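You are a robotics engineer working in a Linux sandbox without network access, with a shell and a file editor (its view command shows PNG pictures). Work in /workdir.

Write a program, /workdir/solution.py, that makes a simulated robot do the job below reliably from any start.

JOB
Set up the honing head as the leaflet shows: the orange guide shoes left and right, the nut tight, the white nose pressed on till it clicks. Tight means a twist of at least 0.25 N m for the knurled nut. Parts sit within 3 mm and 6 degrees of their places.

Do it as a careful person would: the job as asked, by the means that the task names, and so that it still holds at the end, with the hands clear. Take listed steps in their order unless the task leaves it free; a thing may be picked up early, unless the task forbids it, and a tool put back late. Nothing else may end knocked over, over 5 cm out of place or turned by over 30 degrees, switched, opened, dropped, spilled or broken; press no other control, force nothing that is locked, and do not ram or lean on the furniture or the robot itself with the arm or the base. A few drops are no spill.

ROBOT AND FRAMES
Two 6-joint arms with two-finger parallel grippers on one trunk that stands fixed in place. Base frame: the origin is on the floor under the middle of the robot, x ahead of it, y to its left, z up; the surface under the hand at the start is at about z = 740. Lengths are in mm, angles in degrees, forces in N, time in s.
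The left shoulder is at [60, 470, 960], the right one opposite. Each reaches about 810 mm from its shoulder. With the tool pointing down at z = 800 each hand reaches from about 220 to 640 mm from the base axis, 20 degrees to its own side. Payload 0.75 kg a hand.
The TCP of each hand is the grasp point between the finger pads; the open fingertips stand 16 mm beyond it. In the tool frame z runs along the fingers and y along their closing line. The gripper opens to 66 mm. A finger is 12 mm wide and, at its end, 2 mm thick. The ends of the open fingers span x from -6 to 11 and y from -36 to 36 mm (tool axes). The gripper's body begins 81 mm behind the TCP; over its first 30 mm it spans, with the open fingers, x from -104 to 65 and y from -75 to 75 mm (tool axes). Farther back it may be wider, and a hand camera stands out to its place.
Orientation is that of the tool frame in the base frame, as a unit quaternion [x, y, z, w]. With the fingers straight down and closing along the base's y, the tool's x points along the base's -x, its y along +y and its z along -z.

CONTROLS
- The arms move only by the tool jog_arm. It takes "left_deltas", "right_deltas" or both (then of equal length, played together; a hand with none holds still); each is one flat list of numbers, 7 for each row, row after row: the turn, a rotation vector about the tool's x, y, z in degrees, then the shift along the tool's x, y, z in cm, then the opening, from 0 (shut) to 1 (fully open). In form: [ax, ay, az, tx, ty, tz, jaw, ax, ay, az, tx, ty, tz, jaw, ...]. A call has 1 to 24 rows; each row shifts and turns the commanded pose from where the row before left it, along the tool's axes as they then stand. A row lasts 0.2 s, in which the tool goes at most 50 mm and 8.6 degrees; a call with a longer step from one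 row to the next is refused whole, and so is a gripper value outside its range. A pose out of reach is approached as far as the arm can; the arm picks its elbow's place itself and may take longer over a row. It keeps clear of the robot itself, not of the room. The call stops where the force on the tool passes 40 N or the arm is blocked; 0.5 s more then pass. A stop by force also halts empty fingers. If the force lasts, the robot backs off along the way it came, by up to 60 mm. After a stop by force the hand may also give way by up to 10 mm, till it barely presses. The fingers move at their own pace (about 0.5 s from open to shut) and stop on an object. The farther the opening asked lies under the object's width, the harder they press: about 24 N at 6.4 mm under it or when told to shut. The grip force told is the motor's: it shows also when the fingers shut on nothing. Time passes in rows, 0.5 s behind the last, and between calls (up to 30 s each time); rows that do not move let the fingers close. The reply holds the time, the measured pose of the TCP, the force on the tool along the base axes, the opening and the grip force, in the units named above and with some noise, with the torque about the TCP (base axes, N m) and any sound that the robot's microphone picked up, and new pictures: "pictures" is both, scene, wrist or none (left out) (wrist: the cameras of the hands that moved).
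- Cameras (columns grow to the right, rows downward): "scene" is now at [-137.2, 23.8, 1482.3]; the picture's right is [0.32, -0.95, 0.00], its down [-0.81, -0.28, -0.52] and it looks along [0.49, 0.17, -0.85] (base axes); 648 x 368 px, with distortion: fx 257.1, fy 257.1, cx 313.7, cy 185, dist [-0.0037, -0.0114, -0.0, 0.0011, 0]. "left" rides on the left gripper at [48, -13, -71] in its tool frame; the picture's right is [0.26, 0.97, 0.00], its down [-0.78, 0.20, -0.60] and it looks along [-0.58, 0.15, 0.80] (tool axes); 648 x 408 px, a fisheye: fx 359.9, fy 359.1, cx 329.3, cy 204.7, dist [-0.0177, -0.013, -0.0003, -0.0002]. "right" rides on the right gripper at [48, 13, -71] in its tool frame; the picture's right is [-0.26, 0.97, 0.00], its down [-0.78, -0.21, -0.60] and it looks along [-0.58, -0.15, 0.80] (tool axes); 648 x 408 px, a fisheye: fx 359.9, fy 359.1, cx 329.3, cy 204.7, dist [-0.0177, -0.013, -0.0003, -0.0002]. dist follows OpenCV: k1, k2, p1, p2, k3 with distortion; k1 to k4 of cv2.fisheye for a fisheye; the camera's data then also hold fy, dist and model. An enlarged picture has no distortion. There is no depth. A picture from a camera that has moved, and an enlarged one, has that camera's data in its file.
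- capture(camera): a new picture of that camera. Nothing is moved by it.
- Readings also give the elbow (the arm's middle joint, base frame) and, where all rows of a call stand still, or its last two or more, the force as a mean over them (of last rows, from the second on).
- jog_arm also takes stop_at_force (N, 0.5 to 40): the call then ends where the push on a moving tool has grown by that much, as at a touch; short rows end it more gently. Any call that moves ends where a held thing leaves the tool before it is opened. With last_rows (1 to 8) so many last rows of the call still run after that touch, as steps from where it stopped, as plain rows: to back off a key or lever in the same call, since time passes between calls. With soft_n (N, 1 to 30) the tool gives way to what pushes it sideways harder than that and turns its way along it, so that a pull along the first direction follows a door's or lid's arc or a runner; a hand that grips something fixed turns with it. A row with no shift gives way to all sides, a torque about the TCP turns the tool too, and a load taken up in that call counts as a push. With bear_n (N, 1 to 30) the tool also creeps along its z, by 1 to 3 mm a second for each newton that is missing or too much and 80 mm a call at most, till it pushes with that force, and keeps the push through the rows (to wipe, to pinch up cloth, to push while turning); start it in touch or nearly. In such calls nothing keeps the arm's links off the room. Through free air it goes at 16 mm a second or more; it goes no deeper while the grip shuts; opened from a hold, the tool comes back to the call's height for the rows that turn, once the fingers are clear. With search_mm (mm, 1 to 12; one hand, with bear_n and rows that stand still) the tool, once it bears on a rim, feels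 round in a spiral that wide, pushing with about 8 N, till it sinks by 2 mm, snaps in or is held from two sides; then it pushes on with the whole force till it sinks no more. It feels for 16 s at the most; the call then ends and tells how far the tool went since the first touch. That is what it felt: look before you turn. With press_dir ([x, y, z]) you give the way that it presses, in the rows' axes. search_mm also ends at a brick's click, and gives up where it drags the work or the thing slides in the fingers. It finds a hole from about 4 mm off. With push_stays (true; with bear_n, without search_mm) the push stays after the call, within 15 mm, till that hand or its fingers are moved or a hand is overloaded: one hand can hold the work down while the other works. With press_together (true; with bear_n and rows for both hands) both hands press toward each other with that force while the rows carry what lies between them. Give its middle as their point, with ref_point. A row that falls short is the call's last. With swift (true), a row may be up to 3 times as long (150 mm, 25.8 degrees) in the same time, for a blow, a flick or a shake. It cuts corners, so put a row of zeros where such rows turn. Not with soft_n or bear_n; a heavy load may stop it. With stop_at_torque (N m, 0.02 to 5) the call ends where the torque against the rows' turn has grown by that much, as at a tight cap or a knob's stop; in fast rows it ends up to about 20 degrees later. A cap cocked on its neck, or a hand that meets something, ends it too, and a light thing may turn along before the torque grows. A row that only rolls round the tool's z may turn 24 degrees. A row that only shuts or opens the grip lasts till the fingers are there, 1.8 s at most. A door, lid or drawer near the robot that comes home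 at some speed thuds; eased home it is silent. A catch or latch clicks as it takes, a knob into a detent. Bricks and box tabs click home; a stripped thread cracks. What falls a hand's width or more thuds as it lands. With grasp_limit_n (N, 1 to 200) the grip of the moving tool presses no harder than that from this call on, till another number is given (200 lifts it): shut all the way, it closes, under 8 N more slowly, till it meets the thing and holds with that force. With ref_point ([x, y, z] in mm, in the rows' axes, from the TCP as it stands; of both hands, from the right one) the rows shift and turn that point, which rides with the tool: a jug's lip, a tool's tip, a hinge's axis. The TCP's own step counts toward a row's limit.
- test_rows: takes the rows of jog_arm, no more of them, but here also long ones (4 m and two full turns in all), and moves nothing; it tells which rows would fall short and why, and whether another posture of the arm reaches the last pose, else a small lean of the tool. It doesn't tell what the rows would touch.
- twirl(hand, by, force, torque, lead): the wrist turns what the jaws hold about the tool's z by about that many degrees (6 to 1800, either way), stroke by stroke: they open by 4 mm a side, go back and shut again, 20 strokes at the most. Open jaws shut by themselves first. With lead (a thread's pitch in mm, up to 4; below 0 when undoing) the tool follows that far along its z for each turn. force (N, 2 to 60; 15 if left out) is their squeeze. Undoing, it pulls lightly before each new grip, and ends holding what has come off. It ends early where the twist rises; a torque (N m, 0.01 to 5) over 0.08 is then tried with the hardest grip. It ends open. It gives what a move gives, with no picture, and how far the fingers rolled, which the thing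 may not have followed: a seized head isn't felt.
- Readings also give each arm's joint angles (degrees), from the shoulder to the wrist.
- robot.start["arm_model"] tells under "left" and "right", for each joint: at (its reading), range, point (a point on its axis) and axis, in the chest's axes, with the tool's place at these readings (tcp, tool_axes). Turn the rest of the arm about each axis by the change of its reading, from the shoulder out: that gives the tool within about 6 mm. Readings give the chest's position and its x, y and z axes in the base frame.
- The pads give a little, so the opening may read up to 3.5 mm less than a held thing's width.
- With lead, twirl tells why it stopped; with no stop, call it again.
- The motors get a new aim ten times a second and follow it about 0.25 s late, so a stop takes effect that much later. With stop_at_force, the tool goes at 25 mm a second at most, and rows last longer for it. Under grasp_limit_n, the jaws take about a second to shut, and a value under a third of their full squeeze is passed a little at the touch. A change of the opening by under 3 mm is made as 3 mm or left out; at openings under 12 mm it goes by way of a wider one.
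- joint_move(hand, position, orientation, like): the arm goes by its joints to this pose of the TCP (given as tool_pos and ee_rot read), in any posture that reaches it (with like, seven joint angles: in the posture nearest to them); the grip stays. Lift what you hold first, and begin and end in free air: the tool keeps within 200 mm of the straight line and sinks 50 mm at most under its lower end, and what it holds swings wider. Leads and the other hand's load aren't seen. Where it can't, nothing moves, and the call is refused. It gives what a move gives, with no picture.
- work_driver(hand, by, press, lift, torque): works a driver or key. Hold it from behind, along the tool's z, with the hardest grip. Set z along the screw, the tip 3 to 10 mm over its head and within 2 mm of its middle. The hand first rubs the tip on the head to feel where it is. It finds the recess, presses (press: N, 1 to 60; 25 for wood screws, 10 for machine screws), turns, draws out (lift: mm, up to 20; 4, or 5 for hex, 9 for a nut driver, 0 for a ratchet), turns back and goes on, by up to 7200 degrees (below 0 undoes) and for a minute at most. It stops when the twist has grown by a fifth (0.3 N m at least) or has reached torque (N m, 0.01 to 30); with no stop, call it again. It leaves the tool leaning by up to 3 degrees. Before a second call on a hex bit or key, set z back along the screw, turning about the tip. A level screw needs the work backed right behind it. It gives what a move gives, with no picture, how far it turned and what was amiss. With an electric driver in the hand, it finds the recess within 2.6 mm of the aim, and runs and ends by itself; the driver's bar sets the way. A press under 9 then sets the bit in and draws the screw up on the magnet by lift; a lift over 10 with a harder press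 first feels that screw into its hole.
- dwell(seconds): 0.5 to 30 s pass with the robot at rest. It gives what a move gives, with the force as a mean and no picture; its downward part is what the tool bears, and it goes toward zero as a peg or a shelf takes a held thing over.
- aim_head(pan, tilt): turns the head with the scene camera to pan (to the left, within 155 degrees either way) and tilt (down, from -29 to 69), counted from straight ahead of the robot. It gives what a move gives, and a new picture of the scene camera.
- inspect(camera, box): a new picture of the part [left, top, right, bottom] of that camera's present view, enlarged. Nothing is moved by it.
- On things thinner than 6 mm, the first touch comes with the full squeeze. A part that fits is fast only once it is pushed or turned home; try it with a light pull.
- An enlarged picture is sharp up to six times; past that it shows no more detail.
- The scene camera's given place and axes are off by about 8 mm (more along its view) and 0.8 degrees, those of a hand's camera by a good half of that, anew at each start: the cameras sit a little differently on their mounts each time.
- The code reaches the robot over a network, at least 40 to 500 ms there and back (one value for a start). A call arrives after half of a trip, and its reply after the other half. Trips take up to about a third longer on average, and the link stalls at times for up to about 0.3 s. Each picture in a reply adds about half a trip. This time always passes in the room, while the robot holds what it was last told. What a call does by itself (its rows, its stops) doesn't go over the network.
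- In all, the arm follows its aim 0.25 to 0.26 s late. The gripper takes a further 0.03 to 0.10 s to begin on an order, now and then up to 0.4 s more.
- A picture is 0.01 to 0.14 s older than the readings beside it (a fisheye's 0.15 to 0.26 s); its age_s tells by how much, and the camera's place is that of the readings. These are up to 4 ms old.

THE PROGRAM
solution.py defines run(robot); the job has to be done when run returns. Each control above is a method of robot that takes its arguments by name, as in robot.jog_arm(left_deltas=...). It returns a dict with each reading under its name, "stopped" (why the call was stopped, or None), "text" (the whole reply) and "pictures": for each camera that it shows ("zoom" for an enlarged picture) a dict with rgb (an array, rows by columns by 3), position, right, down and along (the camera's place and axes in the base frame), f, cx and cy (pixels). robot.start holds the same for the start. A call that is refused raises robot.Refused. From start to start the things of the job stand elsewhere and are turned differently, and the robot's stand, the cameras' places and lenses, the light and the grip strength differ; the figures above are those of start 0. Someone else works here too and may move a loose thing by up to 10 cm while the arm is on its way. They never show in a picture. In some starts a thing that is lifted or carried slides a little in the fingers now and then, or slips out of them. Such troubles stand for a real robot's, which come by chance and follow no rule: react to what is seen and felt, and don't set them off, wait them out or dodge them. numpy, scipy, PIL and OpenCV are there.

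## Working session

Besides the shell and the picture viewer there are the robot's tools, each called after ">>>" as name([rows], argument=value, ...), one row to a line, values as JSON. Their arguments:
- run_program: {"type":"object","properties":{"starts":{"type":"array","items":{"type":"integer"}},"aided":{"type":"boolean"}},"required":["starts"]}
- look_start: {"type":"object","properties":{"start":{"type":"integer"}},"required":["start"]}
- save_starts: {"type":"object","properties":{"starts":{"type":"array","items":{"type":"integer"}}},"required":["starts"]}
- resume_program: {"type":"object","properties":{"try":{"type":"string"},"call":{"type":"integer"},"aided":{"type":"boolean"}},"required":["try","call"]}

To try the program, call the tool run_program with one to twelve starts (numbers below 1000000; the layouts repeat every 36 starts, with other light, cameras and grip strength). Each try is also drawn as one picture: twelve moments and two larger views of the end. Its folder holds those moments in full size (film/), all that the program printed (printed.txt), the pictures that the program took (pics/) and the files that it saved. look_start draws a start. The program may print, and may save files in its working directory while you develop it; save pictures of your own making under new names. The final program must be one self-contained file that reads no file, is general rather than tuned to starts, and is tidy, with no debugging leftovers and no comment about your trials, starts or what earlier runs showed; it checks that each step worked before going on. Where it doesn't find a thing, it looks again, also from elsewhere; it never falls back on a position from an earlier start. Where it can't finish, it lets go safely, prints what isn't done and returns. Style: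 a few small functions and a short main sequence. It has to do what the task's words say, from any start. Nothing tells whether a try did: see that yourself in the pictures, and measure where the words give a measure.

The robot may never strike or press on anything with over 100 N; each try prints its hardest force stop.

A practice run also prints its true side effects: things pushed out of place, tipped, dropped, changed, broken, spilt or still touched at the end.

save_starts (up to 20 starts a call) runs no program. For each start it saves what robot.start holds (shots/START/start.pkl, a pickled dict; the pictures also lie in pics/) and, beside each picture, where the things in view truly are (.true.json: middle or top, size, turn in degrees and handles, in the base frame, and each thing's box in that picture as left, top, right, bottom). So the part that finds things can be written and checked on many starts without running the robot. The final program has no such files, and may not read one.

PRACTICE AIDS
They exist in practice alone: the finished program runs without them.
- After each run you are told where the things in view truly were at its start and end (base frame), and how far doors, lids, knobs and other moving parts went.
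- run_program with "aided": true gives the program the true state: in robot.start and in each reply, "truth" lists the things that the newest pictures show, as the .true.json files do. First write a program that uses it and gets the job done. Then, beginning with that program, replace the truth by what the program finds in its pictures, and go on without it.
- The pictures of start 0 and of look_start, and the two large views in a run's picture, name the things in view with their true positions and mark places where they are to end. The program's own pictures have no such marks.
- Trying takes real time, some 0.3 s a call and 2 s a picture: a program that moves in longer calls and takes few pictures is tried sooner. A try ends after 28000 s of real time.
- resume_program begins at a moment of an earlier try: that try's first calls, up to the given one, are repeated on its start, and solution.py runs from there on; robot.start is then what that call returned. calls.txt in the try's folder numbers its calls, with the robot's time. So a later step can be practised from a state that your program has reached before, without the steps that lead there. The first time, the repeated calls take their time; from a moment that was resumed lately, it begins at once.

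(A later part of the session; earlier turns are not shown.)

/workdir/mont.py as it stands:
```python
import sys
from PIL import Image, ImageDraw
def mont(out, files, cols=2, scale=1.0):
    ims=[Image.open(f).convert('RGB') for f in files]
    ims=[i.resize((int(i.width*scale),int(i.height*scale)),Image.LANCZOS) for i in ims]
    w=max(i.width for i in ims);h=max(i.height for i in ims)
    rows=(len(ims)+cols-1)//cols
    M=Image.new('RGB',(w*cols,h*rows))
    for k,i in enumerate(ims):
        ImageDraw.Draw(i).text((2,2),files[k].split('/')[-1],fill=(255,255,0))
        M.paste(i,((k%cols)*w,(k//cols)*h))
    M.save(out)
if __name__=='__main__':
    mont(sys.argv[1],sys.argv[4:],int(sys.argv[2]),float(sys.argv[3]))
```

```bash
cd /workdir && grep -E '^(MOUNT|At the|FORCED|<height|<wrench|>press|   HEARD|Giving|<find|>pick|<pick|<free|<set|>thread|<watch)|STOPPED|^<spot.*sure (0\.[6-9]|1)' runs/028_start2/log.txt | cut -c1-150 | sed -n '/MOUNT nut/,$p'
```

```text
MOUNT nut 908
>pick #912 nut right part [519.5 -87.8 746.5] lean 0 hand [519.5 -87.8 745. ] az 22 t 25 low g25 e20
FORCED drop of nut #924 at [523. -87. 784.]
At the nut: forced.
<spot #938 S184 place [514. -89. 740.] sure 0.80 at [523. -93. 748.] lean 1 16s
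<find #938 True [523.07 -93.47 747.93] lean 1 17s
>pick #938 nut right part [523.1 -93.5 747.9] lean 1 hand [523.  -93.5 746.5] az 28 t 24 low g25 e20
<pick #953 w 38.5 F 32.3 held [-0.12 -0.03  6.31] [ 0.51 -1.09  0.3 ] 1s
<free_place #953 [380. -20. 740.] lean 0 hand [380.1 -20.  746.3] az 0 t 24 low 1s
<set_down #964 [383.3  -18.75 746.46] 2s
>pick #964 nut left part [383.3 -18.8 746.5] lean 0 hand [383.3 -18.8 745. ] az -30 t 30 low g30 e20
At the nut: the nut isn't where it was.
<spot #980 S191 place [378. -24. 740.] sure 0.67 at [385. -18. 756.] lean 28 14s
<spot #987 S192 place [514. -93. 740.] sure 0.62 at [564. -97. 783.] lean 118 13s
<spot #992 S193 place [378. -24. 740.] sure 0.64 at [383. -18. 755.] lean 28 14s
<spot #997 S194 place [514. -93. 740.] sure 0.63 at [538. -31. 753.] lean 54 13s
<find #997 True [385.11 -17.92 755.69] lean 28 56s
>pick #997 nut right part [385.1 -17.9 755.7] lean 28 hand [385.1 -17.2 754.4] az 34 t 8 up g25 e20
<pick #1020 w 39.0 F 33.2 held [0.14 0.84 6.51] [ 0.06 -0.08 -0.48] 1s
<free_place #1020 [380. -20. 740.] lean 0 hand [379.1 -20.1 746.5] az 3 t 25 low 1s
<set_down #1030 [380.16 -19.64 746.46] 2s
>pick #1030 nut left part [380.2 -19.6 746.5] lean 0 hand [380.2 -19.6 745. ] az -30 t 30 low g30 e20
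<pick #1045 w 38.2 F 32.9 held [-0.16 -0.24  5.93] [ 0.53 -0.64 -0.47] 1s
>thread #1045 nut
At the nut: the nut isn't seen over the stand.
<free_place #1055 [380. -20. 740.] lean 0 hand [380.1 -20.3 745.9] az -90 t 29 low 1s
FORCED drop of nut #1056 at [380. -20. 929.]
   HEARD 1057 heard: thud
<height_over_seat #1069 nut None [0. 0. 0.] lean 0.0 3s
<spot #1078 S212 place [482. 111. 740.] sure 0.62 at [513.  93. 777.] lean 67 16s
<spot #1091 S214 place [390. -12. 740.] sure 0.77 at [403. -21. 760.] lean 89 15s
<find #1091 True [402.53 -21.39 759.82] lean 89 50s
>pick #1091 nut right part [402.5 -21.4 759.8] lean 91 hand [405.5 -21.  757.8] az -1 t 38 low g55 e20
<pick #1110 w 38.8 F 33.6 held [0.41 0.24 4.65] [-0.79 -0.03  0.13] 3s
<free_place #1110 [386. -20. 760.] lean 90 hand [381.8 -20.1 759.3] az -0 t 35 low 23s
<set_down #1123 [380.9  -20.28 759.72] 26s
>pick #1123 nut right part [380.9 -20.3 759.7] lean 90 hand [383.9 -20.3 757.6] az 0 t 35 low g55 e20
<pick #1139 w 38.0 F 33.0 held [1.52 0.65 4.13] [-0.54  0.09  0.17] 2s
<free_place #1139 [386. -20. 760.] lean 90 hand [382.3 -20.1 758.1] az -0 t 35 low 25s
<set_down #1157 [380.45 -17.86 759.72] 29s
>pick #1157 nut right part [380.4 -17.9 759.7] lean 90 hand [383.4 -17.9 757.6] az -0 t 35 low g55 e20
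<pick #1175 w 38.0 F 33.2 held [1.02 0.54 3.01] [-0.01  0.32  0.26] 5s
<free_place #1175 [386. -20. 760.] lean 90 hand [383.4 -20.2 758.6] az -0 t 35 low 26s
<set_down #1187 [380.66 -20.21 759.72] 29s
>pick #1187 nut right part [380.7 -20.2 759.7] lean 90 hand [383.6 -20.2 757.6] az -0 t 35 low g55 e20
<pick #1205 w 38.0 F 32.8 held [2.71 1.01 4.26] [-0.49  0.73 -0.02] 2s
<free_place #1205 [386. -20. 760.] lean 90 hand [382.2 -20.1 756.8] az -0 t 36 low 26s
<set_down #1221 [379.65 -18.59 759.72] 27s
>pick #1221 nut right part [379.6 -18.6 759.7] lean 90 hand [382.6 -18.6 757.6] az 0 t 35 low g55 e20
<pick #1238 w 38.0 F 32.9 held [0.55 0.38 2.98] [-0.43  0.45  0.12] 5s
<free_place #1238 [386. -20. 760.] lean 90 hand [383.5 -20.2 759.1] az -0 t 36 low 26s
<set_down #1255 [380.54 -17.63 759.72] 29s
At the nut: the hands can't get at the nut.
<spot #1269 S311 place [374. -14. 740.] sure 0.78 at [376. -19. 753.] lean 88 16s
<find #1269 True [375.93 -18.72 752.71] lean 88 18s
>pick #1269 nut right part [375.9 -18.7 752.7] lean 92 hand [379.  -18.7 750.7] az 1 t 37 low g55 e20
<pick #1288 w 38.2 F 33.0 held [1.49 0.76 5.02] [-0.74 -0.53  0.03] 2s
<free_place #1288 [386. -20. 760.] lean 90 hand [381.4 -20.1 758. ] az -0 t 35 low 27s
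<set_down #1298 [381.03 -21.43 759.72] 31s
>pick #1298 nut right part [381.  -21.4 759.7] lean 90 hand [384.  -21.4 757.6] az -0 t 35 low g55 e20
<pick #1314 w 38.2 F 33.3 held [0.25 0.41 4.99] [0.11 0.28 1.15] 5s
<free_place #1314 [386. -20. 760.] lean 90 hand [381.5 -20.3 759.3] az -0 t 35 low 23s
<set_down #1326 [379.87 -20.24 759.72] 26s
>pick #1326 nut right part [379.9 -20.2 759.7] lean 90 hand [382.8 -20.2 757.6] az -0 t 35 low g55 e20
<pick #1343 w 38.0 F 32.9 held [0.52 0.3  3.32] [-0.99  0.4  -0.19] 1s
<free_place #1343 [386. -20. 760.] lean 90 hand [383.1 -20.  759.1] az -0 t 36 low 23s
<set_down #1357 [380.84 -19.02 759.72] 26s
>pick #1357 nut right part [380.8 -19.  759.7] lean 90 hand [383.8 -19.  757.6] az 0 t 35 low g55 e20
<pick #1374 w 38.0 F 33.0 held [0.51 0.41 4.84] [-0.8  -0.32  1.04] 2s
<free_place #1374 [386. -20. 760.] lean 90 hand [381.6 -20.1 759.1] az -0 t 35 low 24s
<set_down #1387 [380.9  -18.67 759.72] 24s
>pick #1387 nut right part [380.9 -18.7 759.7] lean 90 hand [383.9 -18.7 757.6] az -0 t 35 low g55 e20
<pick #1404 w 38.0 F 32.2 held [0.53 0.32 4.07] [-0.43 -0.25  0.56] 5s
<free_place #1404 [386. -20. 760.] lean 90 hand [382.4 -20.1 759.1] az -0 t 35 low 25s
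<set_down #1418 [380.82 -18.95 759.72] 29s
At the nut: the hands can't get at the nut.
<spot #1429 S403 place [375. -14. 740.] sure 0.77 at [377. -21. 760.] lean 91 15s
<find #1429 True [376.73 -20.79 760.39] lean 89 17s
>pick #1429 nut right part [376.7 -20.8 760.4] lean 91 hand [379.7 -20.7 758.3] az 1 t 36 low g55 e20
<pick #1446 w 38.0 F 32.9 held [ 0.79 -1.33  4.6 ] [0.03 0.35 0.64] 2s
<free_place #1446 [386. -20. 760.] lean 90 hand [381.9 -20.1 758.2] az 0 t 35 low 23s
<set_down #1460 [382.6  -19.39 759.72] 27s
>pick #1460 nut right part [382.6 -19.4 759.7] lean 90 hand [385.6 -19.4 757.6] az -0 t 35 low g55 e20
<pick #1474 w 38.0 F 32.2 held [ 1.15 -2.12  4.31] [0.   0.56 0.33] 2s
<free_place #1474 [386. -20. 760.] lean 90 hand [382.1 -20.  757.3] az -0 t 35 low 23s
<set_down #1486 [380.91 -19.52 759.72] 26s
>pick #1486 nut right part [380.9 -19.5 759.7] lean 90 hand [383.9 -19.5 757.6] az -0 t 35 low g55 e20
    r #1503 STOPPED at [382.9 -15.9 798.9] F [0.9, 2.4, -0.7] w 0.0 stopped in row 7 (right hand): the held thing left the tool; the commanded pose is
At the nut: stopped in row 7 (right hand): the held thing left the tool; the commanded pose is now the measured one.
<spot #1515 S439 place [350. -20. 740.] sure 0.79 at [341. -23. 747.] lean 1 15s
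<find #1515 True [341.   -23.37 747.33] lean 1 18s
>pick #1515 nut left part [341.  -23.4 747.3] lean 1 hand [341.  -23.4 745.9] az -101 t 30 low g30 e20
<pick #1532 w 38.0 F 33.1 held [-1.1   0.53  3.86] [0.13 0.01 0.55] 2s
>thread #1532 nut
At the nut: the nut isn't seen over the stand.
<free_place #1542 [380. -20. 740.] lean 0 hand [378.9 -19.5 743.9] az -29 t 30 low 1s
<set_down #1556 [380.82 -20.87 746.46] 2s
<spot #1570 S449 place [374. -15. 740.] sure 0.76 at [381. -22. 747.] lean 1 15s
<find #1570 True [381.28 -21.54 746.89] lean 1 17s
>pick #1570 nut left part [381.3 -21.5 746.9] lean 1 hand [381.3 -21.6 745.4] az -30 t 30 low g30 e20
    l #1586 STOPPED at [380.3 -19.8 783.4] F [0.8, 0.2, 0.7] w 0.0 stopped in row 7 (left hand): the held thing left the tool; the commanded pose is n
At the nut: stopped in row 7 (left hand): the held thing left the tool; the commanded pose is now the measured one.
Giving up on nut the nut can't be put in its place
MOUNT nose 1591
>pick #1595 nose right part [ 550.4 -217.5  752.8] lean 0 hand [ 550.4 -217.5  748. ] az -0 t 25 low g25 e20
FORCED drop of nose #1608 at [ 551. -218.  791.]
At the nose: forced.
<spot #1623 S458 place [ 551. -217.  740.] sure 0.94 at [ 550. -217.  746.] lean 180 8s
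<find #1623 True [ 549.75 -217.44  745.59] lean 180 9s
>pick #1623 nose right part [ 549.8 -217.4  745.6] lean 180 hand [ 551.3 -219.6  743.3] az -55 t 50 low g130 e-3
<pick #1647 w 24.2 F 33.7 held [-0.03 -0.01 13.51] [-2.89 -0.02 -0.91] 1s
<free_place #1647 [305.  17. 753.] lean 90 hand [305.   30.7 753. ] az 90 t 37 up 1s
<set_down #1667 [305.64  30.84 753.  ] 1s
>pick #1667 nose left part [305.6  30.8 753. ] lean 90 hand [305.6  29.7 751.7] az -90 t 40 up g50 e12
At the nose: the nose isn't where it was.
<spot #1702 S468 place [306.  18. 740.] sure 0.79 at [312.  22. 756.] lean 90 9s
<find #1702 True [311.75  21.79 755.7 ] lean 90 11s
>pick #1702 nose right part [311.8  21.8 755.7] lean 90 hand [311.7  22.9 754.3] az 91 t 40 up g50 e14
<pick #1726 w 24.8 F 32.9 held [ 3.48  1.85 12.11] [ 0.65 -1.82 -0.37] 1s
<free_place #1726 [330.  68. 753.] lean 90 hand [329.9  55.7 749.1] az 90 t 38 up 15s
<set_down #1746 [329.02  55.99 753.  ] 15s
>pick #1746 nose right part [329.  56. 753.] lean 90 hand [329.   57.1 751.7] az 90 t 40 up g50 e12
<pick #1766 w 24.8 F 33.0 held [ 0.1  -0.04 12.21] [-0.08 -1.74 -0.35] 1s
<free_place #1766 [327.  67. 753.] lean 90 hand [329.8  55.5 752.9] az 105 t 39 up 14s
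<set_down #1784 [330.67  56.57 753.  ] 14s
>pick #1784 nose right part [330.7  56.6 753. ] lean 90 hand [330.4  57.7 751.7] az 105 t 40 up g50 e12
<pick #1801 w 24.6 F 32.9 held [-0.13 -0.12 11.62] [ 1.43 -1.07 -0.81] 1s
<free_place #1801 [330.  68. 753.] lean 90 hand [330.   56.2 753.2] az 90 t 38 up 14s
<set_down #1819 [330.36  55.96 753.  ] 15s
>pick #1819 nose right part [330.4  56.  753. ] lean 90 hand [330.4  57.1 751.7] az 90 t 40 up g50 e12
<pick #1836 w 24.6 F 33.1 held [ 2.65  1.3  12.23] [-1.21 -0.16  0.08] 1s
<free_place #1836 [280. -20. 740.] lean 0 hand [280.2 -17.1 752.2] az 87 t 50 low 1s
<set_down #1855 [280.58 -18.75 752.77] 1s
>pick #1855 nose left part [280.6 -18.7 752.8] lean 0 hand [280.6 -18.7 748. ] az -105 t 30 low g30 e20
<pick #1873 w 25.0 F 33.0 held [ 0.21 -0.06  8.17] [-0.2   0.25  0.1 ] 1s
>thread #1873 nose
At the nose: the nose isn't seen over the stand.
<free_place #1883 [330.  55. 740.] lean 0 hand [330.2  55.  748.2] az -150 t 30 low 1s
<set_down #1903 [331.06  53.81 752.77] 2s
<spot #1917 S498 place [327.  41. 740.] sure 0.88 at [331.  56. 745.] lean 179 7s
<find #1917 True [331.01  55.87 745.41] lean 179 8s
>pick #1917 nose left part [331.   55.9 745.4] lean 179 hand [331.4  53.2 743.1] az -81 t 49 low g130 e-3
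<pick #1934 w 24.9 F 32.7 held [-3.24 -1.92 14.01] [-0.59  0.76 -0.23] 2s
At the nose: there is no free place for the nose.
<spot #1952 S514 place [328.  42. 740.] sure 0.92 at [333.  55. 745.] lean 180 8s
<find #1952 True [332.93  54.8  745.35] lean 180 10s
>pick #1952 nose left part [332.9  54.8 745.4] lean 180 hand [333.4  52.2 743.1] az -80 t 50 low g130 e-3
<pick #1968 w 24.9 F 33.3 held [ 0.92  3.92 14.19] [-0.38  0.22 -0.09] 3s
<free_place #1968 [305.  43. 753.] lean 90 hand [304.6  28.6 749. ] az -90 t 40 up 1s
<set_down #1993 [305.78  28.96 753.  ] 3s
>pick #1993 nose right part [305.8  29.  753. ] lean 90 hand [305.8  30.1 751.7] az 90 t 40 up g50 e12
<pick #2017 w 24.5 F 33.3 held [ 0.36  2.09 11.38] [-0.09 -0.09 -0.07] 3s
<free_place #2017 [305.  30. 740.] lean 0 hand [305.4  32.1 751.4] az 82 t 50 low 1s
<set_down #2035 [303.99  32.85 752.77] 1s
>pick #2035 nose left part [304.   32.9 752.8] lean 0 hand [304.   32.9 748. ] az -105 t 30 low g30 e20
<pick #2052 w 24.3 F 32.7 held [-0.06 -0.4   6.96] [-0.2  -0.07 -0.43] 3s
>thread #2052 nose
FORCED drop of nose #2054 at [558.  47. 941.]
   HEARD 2055 heard: thud
At the nose: forced.
<height_over_seat #2066 nose None [0. 0. 0.] lean 0.0 3s
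<spot #2075 S577 place [672. -53. 740.] sure 0.88 at [676. -47. 754.] lean 0 8s
<find #2075 True [675.51 -46.89 753.95] lean 0 9s
At the nose: the hands can't get at the nose.
<spot #2086 S578 place [672. -53. 740.] sure 0.85 at [676. -46. 754.] lean 0 7s
<find #2086 True [675.99 -46.33 753.76] lean 0 8s
At the nose: the hands can't get at the nose.
<spot #2097 S579 place [672. -53. 740.] sure 0.86 at [676. -47. 754.] lean 0 7s
<find #2097 True [675.82 -46.73 754.17] lean 0 8s
At the nose: the hands can't get at the nose.
Giving up on nose the nose can't be put in its place
```

```bash
cd /workdir && grep -E '^(MOUNT|At the|FORCED|<height|<wrench|>press|   HEARD|Giving|<find|>pick|<pick|<free|<set|>thread|<watch)|STOPPED|^<spot.*sure (0\.[6-9]|1)' runs/028_start3/log.txt | cut -c1-150 | uniq | sed -n '/MOUNT spring/,$p' | grep -v "can't get at"
```

```text
MOUNT spring 129
>pick #135 spring left part [617.4 250.9 766.8] lean 0 hand [617.4 250.9 782. ] az -31 t 30 low g30 e9
FORCED drop of spring #152 at [613. 252. 797.]
At the spring: forced.
<spot #167 S39 place [613. 252. 740.] sure 0.72 at [614. 253. 778.] lean 1 13s
<find #167 True [613.79 253.17 777.62] lean 1 14s
>pick #167 spring left part [613.8 253.2 777.6] lean 1 hand [613.6 253.5 792.9] az -52 t 31 low g30 e20
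<pick #192 w 13.4 F 33.2 held [-0.57 -0.18 39.19] [ 0.29  0.76 13.38] 1s
>thread #192 spring
<watch #199 [ 4.55 -0.72 16.26] [0.48 0.7 ] 2s
<watch #203 [-0.28  0.01  7.98] [-1.08  0.14] 1s
FORCED drop of spring #210 at [543.  38. 897.]
At the spring: forced.
<find #246 False [543.37  37.96 896.23] lean 2 92s
MOUNT feed cone 246
>pick #250 feed cone left part [617.6 206.1 774.8] lean 0 hand [617.6 206.1 796. ] az -46 t 30 low g30 e20
FORCED drop of feed cone #271 at [617. 208. 809.]
At the feed cone: forced.
<spot #286 S66 place [618. 208. 740.] sure 0.78 at [615. 206. 778.] lean 0 12s
<find #286 True [615.41 205.77 778.05] lean 0 13s
>pick #286 feed cone left part [615.4 205.8 778. ] lean 0 hand [615.6 205.7 799.3] az -38 t 30 low g30 e20
<pick #309 w 8.6 F 32.8 held [-0.12 -0.51 51.55] [ 0.68 -0.45 -0.14] 1s
>thread #309 feed cone
<watch #316 [ 2.67  3.45 15.67] [0.72 0.16] 1s
<watch #322 [ 0.48 -0.54  7.28] [-0.9  -0.33] 1s
FORCED drop of feed cone #330 at [542.  38. 908.]
At the feed cone: forced.
<height_over_seat #340 feed cone 0.46631080568488414 [-0.24 -0.01  0.47] lean 0.3 2s
<height_over_seat #343 feed cone 0.42645602689231055 [-0.34 -0.15  0.43] lean 0.4 2s
MOUNT red ring 343
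>pick #349 red ring left part [416.6 207.4 745. ] lean 0 hand [416.6 207.4 744.5] az -90 t 30 low g30 e20
<pick #363 w 55.2 F 33.4 held [ 0.36 -0.63  4.72] [-0.16 -0.49 -0.24] 2s
>thread #363 red ring
FORCED drop of red ring #365 at [545.  41. 927.]
At the red ring: forced.
<height_over_seat #377 red ring None [0. 0. 0.] lean 0.0 3s
<spot #386 S92 place [664.  45. 740.] sure 0.71 at [745. -30. 759.] lean 70 19s
<find #386 True [745.19 -30.06 759.18] lean 70 21s
<spot #397 S93 place [664.  45. 740.] sure 0.71 at [654. -69. 764.] lean 85 20s
<find #397 True [654.44 -68.55 763.98] lean 85 21s
<spot #408 S94 place [663.  45. 740.] sure 0.71 at [745. -29. 759.] lean 70 20s
<find #408 True [745.42 -29.48 758.77] lean 70 21s
<spot #419 S95 place [664.  45. 740.] sure 0.69 at [693. -14. 761.] lean 65 19s
<find #419 True [693.47 -13.72 761.29] lean 65 20s
<spot #430 S96 place [664.  45. 740.] sure 0.71 at [654. -67. 766.] lean 93 19s
<find #430 True [654.37 -66.53 766.17] lean 87 21s
<spot #441 S97 place [664.  45. 740.] sure 0.65 at [697. -16. 761.] lean 65 19s
<find #458 True [696.6  -15.84 761.49] lean 65 74s
<spot #469 S101 place [664.  45. 740.] sure 0.67 at [697. -18. 760.] lean 65 19s
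<spot #484 S103 place [697. -16. 740.] sure 0.64 at [646. -37. 761.] lean 46 19s
<find #489 True [697.02 -17.8  759.55] lean 65 71s
Giving up on red ring the red ring can't be put in its place
MOUNT nut 493
>pick #497 nut left part [411.    3.1 746.5] lean 0 hand [411.    3.1 745. ] az -22 t 30 low g30 e20
<pick #512 w 38.6 F 33.7 held [-0.96  0.58  4.66] [0.54 0.41 0.3 ] 2s
>thread #512 nut
FORCED drop of nut #513 at [411.   2. 868.]
   HEARD 514 heard: thud
At the nut: forced.
<spot #527 S109 place [436.  -3. 740.] sure 0.80 at [476. -11. 746.] lean 1 17s
<find #527 True [476.45 -11.44 745.92] lean 1 19s
>pick #527 nut right part [476.4 -11.4 745.9] lean 1 hand [476.4 -11.4 744.5] az 11 t 35 low g35 e14
FORCED drop of nut #542 at [477. -10. 781.]
At the nut: forced.
<spot #556 S113 place [436.  -4. 740.] sure 0.80 at [477. -12. 749.] lean 1 17s
<find #556 True [477.43 -11.67 749.01] lean 1 18s
>pick #556 nut left part [477.4 -11.7 749. ] lean 1 hand [477.4 -11.7 747.6] az 1 t 30 low g30 e7
<pick #572 w 39.1 F 32.7 held [0.93 0.13 4.65] [ 0.45  0.27 -0.06] 2s
>thread #572 nut
<watch #579 [-4.44 -2.75 44.72] [-0.54 -0.27] 2s
At the nut: the nut isn't seen over the stand.
<free_place #594 [355. -20. 740.] lean 0 hand [353.5 -22.1 745.2] az -103 t 29 low 2s
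<set_down #611 [356.17 -22.68 746.46] 3s
<spot #625 S127 place [376. -11. 740.] sure 0.79 at [356. -21. 748.] lean 1 20s
<find #625 True [356.05 -20.66 747.84] lean 1 21s
>pick #625 nut left part [356.  -20.7 747.8] lean 1 hand [356.1 -20.7 746.4] az -20 t 31 low g30 e20
<pick #647 w 39.1 F 32.8 held [-0.12 -0.77  5.73] [-0.54  0.29  0.18] 1s
>thread #647 nut
<watch #654 [-4.4  -1.63 43.03] [-0.8  -0.32] 2s
At the nut: the nut isn't seen over the stand.
<free_place #668 [355. -20. 740.] lean 0 hand [353.5 -21.  746.5] az -103 t 29 low 1s
<set_down #688 [356.25 -21.83 746.46] 2s
<spot #699 S141 place [375.  -9. 740.] sure 0.79 at [356. -20. 748.] lean 1 14s
<find #699 True [356.33 -19.58 748.39] lean 1 15s
>pick #699 nut left part [356.3 -19.6 748.4] lean 1 hand [356.3 -19.6 746.9] az -27 t 30 low g30 e20
At the nut: the nut isn't seen in the fingers.
    l #716 STOPPED at [353.2 -21.1 784.2] F [-0.5, 2.2, -0.6] w 0.0 stopped in row 1 (left hand): the held thing left the tool; the commanded pose is 
<spot #727 S157 place [315. -30. 740.] sure 0.81 at [320. -30. 746.] lean 1 15s
<find #727 True [319.51 -29.92 746.17] lean 1 17s
>pick #727 nut left part [319.5 -29.9 746.2] lean 1 hand [319.5 -29.9 744.7] az -102 t 31 low g30 e20
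<pick #747 w 39.1 F 32.8 held [0.61 0.09 5.9 ] [-0.62  1.09  0.3 ] 2s
>thread #747 nut
<watch #754 [-3.78 -0.21 42.42] [-0.69  0.13] 2s
At the nut: the nut isn't seen over the stand.
<free_place #766 [355. -20. 740.] lean 0 hand [353.1 -22.3 747.1] az -105 t 28 low 1s
<set_down #787 [356.72 -20.85 746.46] 2s
<spot #798 S171 place [375.  -9. 740.] sure 0.79 at [354. -19. 744.] lean 1 15s
<find #798 True [354.48 -19.2  744.18] lean 1 16s
>pick #798 nut left part [354.5 -19.2 744.2] lean 1 hand [354.5 -19.2 742.7] az -20 t 29 low g30 e20
<pick #813 w 38.9 F 32.9 held [-0.41 -0.11  5.66] [-0.19  0.45 -0.4 ] 1s
>thread #813 nut
<watch #820 [-2.02 -0.08 40.91] [-0.48  0.11] 2s
At the nut: the nut isn't seen over the stand.
<free_place #836 [355. -20. 740.] lean 0 hand [353.5 -21.3 746.5] az -104 t 29 low 1s
<set_down #863 [356.21 -21.54 746.46] 2s
<spot #877 S185 place [374.  -8. 740.] sure 0.79 at [354. -14. 748.] lean 1 15s
<find #877 True [353.85 -14.49 747.51] lean 1 16s
>pick #877 nut left part [353.9 -14.5 747.5] lean 1 hand [353.9 -14.5 746.1] az -23 t 31 low g30 e20
<pick #901 w 37.9 F 33.4 held [-0.07  0.43  6.55] [-0.56 -0.23 -0.2 ] 2s
>thread #901 nut
<watch #908 [-3.36 -0.26 44.86] [-0.82 -0.39] 2s
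At the nut: the nut isn't seen over the stand.
<free_place #919 [355. -20. 740.] lean 0 hand [353.2 -22.5 746.7] az -105 t 29 low 1s
<set_down #936 [354.85 -21.61 746.46] 2s
Giving up on nut the nut can't be put in its place
MOUNT nose 940
>pick #944 nose right part [ 410.9 -193.1  752.8] lean 0 hand [ 410.9 -193.1  748. ] az 90 t 25 low g25 e20
<pick #962 w 25.0 F 32.7 held [-0.07  1.2   8.82] [-0.27  0.28  0.44] 1s
<free_place #962 [430. -95. 740.] lean 0 hand [429.6 -93.9 748.8] az 106 t 25 low 1s
FORCED drop of nose #963 at [427. -98. 784.]
At the nose: forced.
<spot #980 S203 place [ 412. -106.  740.] sure 0.95 at [ 415. -107.  748.] lean 179 6s
<find #980 True [ 415.26 -107.33  748.02] lean 179 7s
>pick #980 nose right part [ 415.3 -107.3  748. ] lean 179 hand [ 416.2 -104.9  745.7] az 69 t 49 low g130 e2
<pick #1002 w 24.7 F 33.1 held [-4.23  1.81 14.06] [-0.26  0.13  0.25] 2s
<free_place #1002 [ 433. -107.  753.] lean 90 hand [429.6 -93.8 748.4] az 105 t 40 up 0s
<set_down #1019 [428.9  -93.48 753.  ] 2s
>pick #1019 nose left part [428.9 -93.5 753. ] lean 90 hand [429.2 -94.6 751.7] az -75 t 40 up g50 e12
At the nose: the nose isn't seen in the fingers.
<free_place #1040 [430. -95. 740.] lean 0 hand [430.4 -97.2 751.9] az -83 t 50 low 0s
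FORCED drop of nose #1042 at [430. -92. 906.]
   HEARD 1043 heard: thud
<spot #1066 S247 place [471.  19. 740.] sure 0.81 at [472.  20. 755.] lean 90 7s
<find #1066 True [471.63  20.41 755.18] lean 90 15s
>pick #1066 nose right part [471.6  20.4 755.2] lean 90 hand [472.1  21.4 753.8] az 65 t 40 up g50 e7
<pick #1089 w 24.7 F 32.5 held [ 3.12 -1.74 11.54] [-0.21  0.04  0.06] 1s
<free_place #1089 [430. -95. 740.] lean 0 hand [433.6 -94.9 751.5] az 1 t 50 low 1s
<set_down #1106 [431.89 -93.72 752.77] 1s
>pick #1106 nose left part [431.9 -93.7 752.8] lean 0 hand [431.9 -93.7 748. ] az -60 t 30 low g30 e8
<pick #1125 w 24.7 F 32.6 held [0.06 0.18 6.95] [0.52 0.03 0.92] 1s
>thread #1125 nose
<watch #1132 [-3.17 -2.6  17.44] [-0.6  -1.05] 2s
<watch #1136 [0.55 0.62 7.78] [-0.03  0.32] 2s
<watch #1146 [ 0.36 -0.69 -1.41] [-0.56  1.17] 2s
<watch #1149 [-0.6   2.13  5.34] [ 0.38 -0.08] 2s
At the nose: the nose isn't seen over the stand.
<free_place #1164 [430. -95. 740.] lean 0 hand [430.2 -96.7 746.9] az -59 t 29 low 0s
<set_down #1184 [431.17 -97.14 752.77] 1s
<spot #1195 S278 place [426. -96. 740.] sure 0.93 at [433. -98. 748.] lean 179 6s
<find #1195 True [432.69 -97.7  747.84] lean 179 8s
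>pick #1195 nose right part [432.7 -97.7 747.8] lean 179 hand [431.6 -95.3 745.6] az 114 t 49 low g130 e1
<pick #1215 w 24.7 F 32.6 held [-4.39  0.67 14.06] [-0.3   1.35  0.41] 2s
At the nose: there is no free place for the nose.
<spot #1237 S294 place [428. -94. 740.] sure 0.94 at [435. -95. 748.] lean 179 6s
<find #1237 True [434.76 -95.02 748.01] lean 179 8s
>pick #1237 nose right part [434.8 -95.  748. ] lean 179 hand [434.2 -92.4 745.7] az 101 t 49 low g130 e1
<pick #1258 w 25.0 F 32.4 held [-1.81 -4.11 14.56] [-0.83  0.97  1.13] 2s
At the nose: there is no free place for the nose.
<spot #1276 S310 place [425. -93. 740.] sure 0.93 at [432. -95. 748.] lean 179 7s
<find #1276 True [432.   -94.89 748.13] lean 179 8s
>pick #1276 nose right part [432.  -94.9 748.1] lean 179 hand [431.1 -92.4 745.8] az 109 t 49 low g130 e2
<pick #1295 w 24.7 F 33.1 held [-1.02 -3.07 13.62] [-0.18  0.61  0.4 ] 3s
<free_place #1295 [ 433. -107.  753.] lean 90 hand [429.7 -94.2 749.8] az 105 t 40 up 1s
<set_down #1312 [429.92 -93.51 752.99] 3s
>pick #1312 nose left part [429.9 -93.5 753. ] lean 90 hand [430.2 -94.6 751.7] az -75 t 40 up g50 e12
At the nose: the nose isn't seen in the fingers.
<free_place #1333 [380.  80. 740.] lean 0 hand [379.1  78.8 752.2] az -110 t 51 low 1s
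<set_down #1347 [381.13  78.21 752.77] 2s
<spot #1361 S354 place [378.  79. 740.] sure 0.97 at [381.  78. 753.] lean 180 6s
<find #1361 True [380.81  78.06 752.91] lean 180 8s
>pick #1361 nose left part [380.8  78.1 752.9] lean 180 hand [381.8  75.6 750.7] az -67 t 50 low g130 e7
<pick #1378 w 24.7 F 32.9 held [ 0.23 -2.93 15.76] [-0.65  1.63  0.43] 1s
At the nose: there is no free place for the nose.
<spot #1396 S359 place [382.  79. 740.] sure 0.97 at [384.  80. 753.] lean 180 7s
<find #1396 True [384.46  79.6  753.06] lean 180 8s
>pick #1396 nose left part [384.5  79.6 753.1] lean 180 hand [385.4  77.1 750.8] az -69 t 50 low g130 e7
<pick #1415 w 24.7 F 32.7 held [ 2.2   2.68 15.47] [0.96 0.52 0.05] 1s
At the nose: there is no free place for the nose.
Giving up on nose the nose can't be put in its place
```

```bash
cd /workdir && grep -n -B3 -A3 'STOPPED' runs/028_start3/log.txt | cut -c1-220 | head -40; grep -n "force" runs/028_start3/calls.txt | head -5; grep -n -B14 "nose isn't seen in the fingers" runs/028_start3/log.txt | grep ' L' | cut -c1-100 | head -8;  grep -n -B6 "nose isn't where" runs/028_start2/log.txt | cut -c1-140
```

```text
149-    r #114 at [ 451.3 -112.3  955.1] cmd [ 3.5  1.6 38.5] s [ 0.8 -1.  -1.  -1.   1.   1. ] F [1.2, 0.6, -3.4] -3.4 w 66.0 
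150-    r #115 at [ 276.4 -439.3  952.8] cmd [-168.3 -329.9  -13. ] s [-1. -1.  1. -1.  1. -1.] F [4.7, 2.5, 0.4] 0.81 w 66.0 
151-<free_place #115 [305. -20. 740.] lean 0 hand [305.1 -20.5 744.8] az -119 t 33 low 1s
152:    l #116 STOPPED at [540.4  41.  828.2] F [5.1, -4.8, -4.0] w 49.9 stopped in row 5 (left hand): the force on the tool passed its limit at 55 N (the readings are from after the stop); the commanded pose is now the 
153-    l #117 at [540.9  40.8 827.9] cmd [ -2.9   0.4 -11.8] s [ 0.6  0.8  1.2 -1.1 -2.5  0.9] F [-2.0, 0.3, 11.8] 11.76 w 49.9 
154-  lower l False calls 1 #117 miss [ -0.51   0.2  -87.92] [0.5 0.4 0.1] push 11.76
155-    l #118 at [541.   41.6 828.1] cmd [0. 0. 0.] s [ 0.6  0.8  1.1  1.3 -1.9  0.5] F [-0.6, 0.9, 0.2] -0.03 w 61.9 
--
914-  L155 NUT s=0.16 r=14 d=[-0.86  4.37 17.21] w=[ 1.48  0.07 -1.53] 0.2s
915-  L156 NUT s=0.22 r=14 d=[ -2.9    3.65 -13.09] w=[-1.92 -1.83  1.8 ] 0.2s
916-At the nut: the nut isn't seen in the fingers.
917:    l #716 STOPPED at [353.2 -21.1 784.2] F [-0.5, 2.2, -0.6] w 0.0 stopped in row 1 (left hand): the held thing left the tool; the commanded pose is now the measured one
918-    l #717 at [353.4 -21.1 784.4] cmd [0. 0. 0.] s [-0.   0.   0.   1.  -0.   0.6] F [-1.0, 1.2, -0.1] 0.31 w 12.0 
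919-    l #718 at [354.4 -16.  917. ] cmd [  0.    0.  145.6] s [-0. -1. -1.  1.  1. -1.] F [0.1, -0.2, -5.7] -4.38 w 12.0 
920-    r #719 at [ 279.1 -436.4  954.1] cmd [0. 0. 0.] s [-0.9 -0.9  0.9  1.   0.3 -0.4] F [0.3, -0.5, 0.4] -0.19 w 65.8 
1339-  L234 NOSE s=0.43 r=5 d=[-0.24  0.47 -0.73] w=[0.08 0.02 0.52] 0.1s
1340-  L235 NOSE s=0.29 r=14 d=[-0.2   0.38  1.37] w=[ 5.03  1.97 -1.55] 0.2s
1341-  L236 NOSE s=0.32 r=14 d=[-2.42 -8.45 -8.26] w=[-1.3  -0.75  1.91] 0.1s
1342-  L237 NOSE s=0.43 r=14 d=[-0.25  0.46 -0.75] w=[0.09 0.02 0.53] 0.1s
1343-  L238 NOSE s=0.31 r=14 d=[ 0.14 -0.03 -1.67] w=[ 3.08  0.09 -3.24] 0.1s
1344-  L239 NOSE s=0.23 r=14 d=[ 2.61 -9.42  0.46] w=[-0.11  0.21  0.53] 0.1s
1345-  L240 NOSE s=0.40 r=14 d=[ 1.24 -3.51  3.12] w=[-1.93  2.78 -1.8 ] 0.1s
1346-  L241 NOSE s=0.35 r=14 d=[ 0.48 -4.25 -1.22] w=[ 1.53  0.46 -0.07] 0.1s
2210-  settle l True calls 0 #1681 miss [ 0.41 -0.48 -0.45] [ 0.   0.  -0.2] q [ 49.  35. 113.  94.  29.  51.]
2211-    l #1682 at [309.5  31.8 760.1] cmd [ 0.4 -0.5 -3.5] s [ 0.9  1.1 -1.1 -1.   1.  -0.9] F [-3.5, 4.1, 4.6] 4.31 w 42.0 
2212-    l #1683 at [309.6  30.8 757.2] cmd [ 0.4 -0.6 -3.2] s [ 0.7  1.  -1.  -0.1  1.  -1. ] F [-2.9, 5.2, 4.6] 4.03 w 42.0 
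2213-    l #1684 at [308.8  30.6 752.8] cmd [ 1.3  5.2 -5.7] s [-1.2  1.   0.2 -1.1  1.2 -1. ] F [-0.6, 0.7, 4.6] 3.3 w 42.0 
2214-  lower l True calls 3 #1684 miss [1.2  0.63 0.95] [0.2 0.4 0.5] push 3.3
2215-  L467 NOSE s=0.43 r=4 d=[-0.68  0.65 -0.14] w=[0.25 0.04 0.49] 0.2s
2216:At the nose: the nose isn't where it was.
```

```bash
cd /workdir && python3 mont.py v/m.png 4 0.7 runs/028_start3/{S203,S247,S278,S354,S092}.jpg runs/028_start2/{S458,S468,S577,S191,S144,S311}.jpg runs/028_start3/S093.jpg
```

```text
(no output)
```

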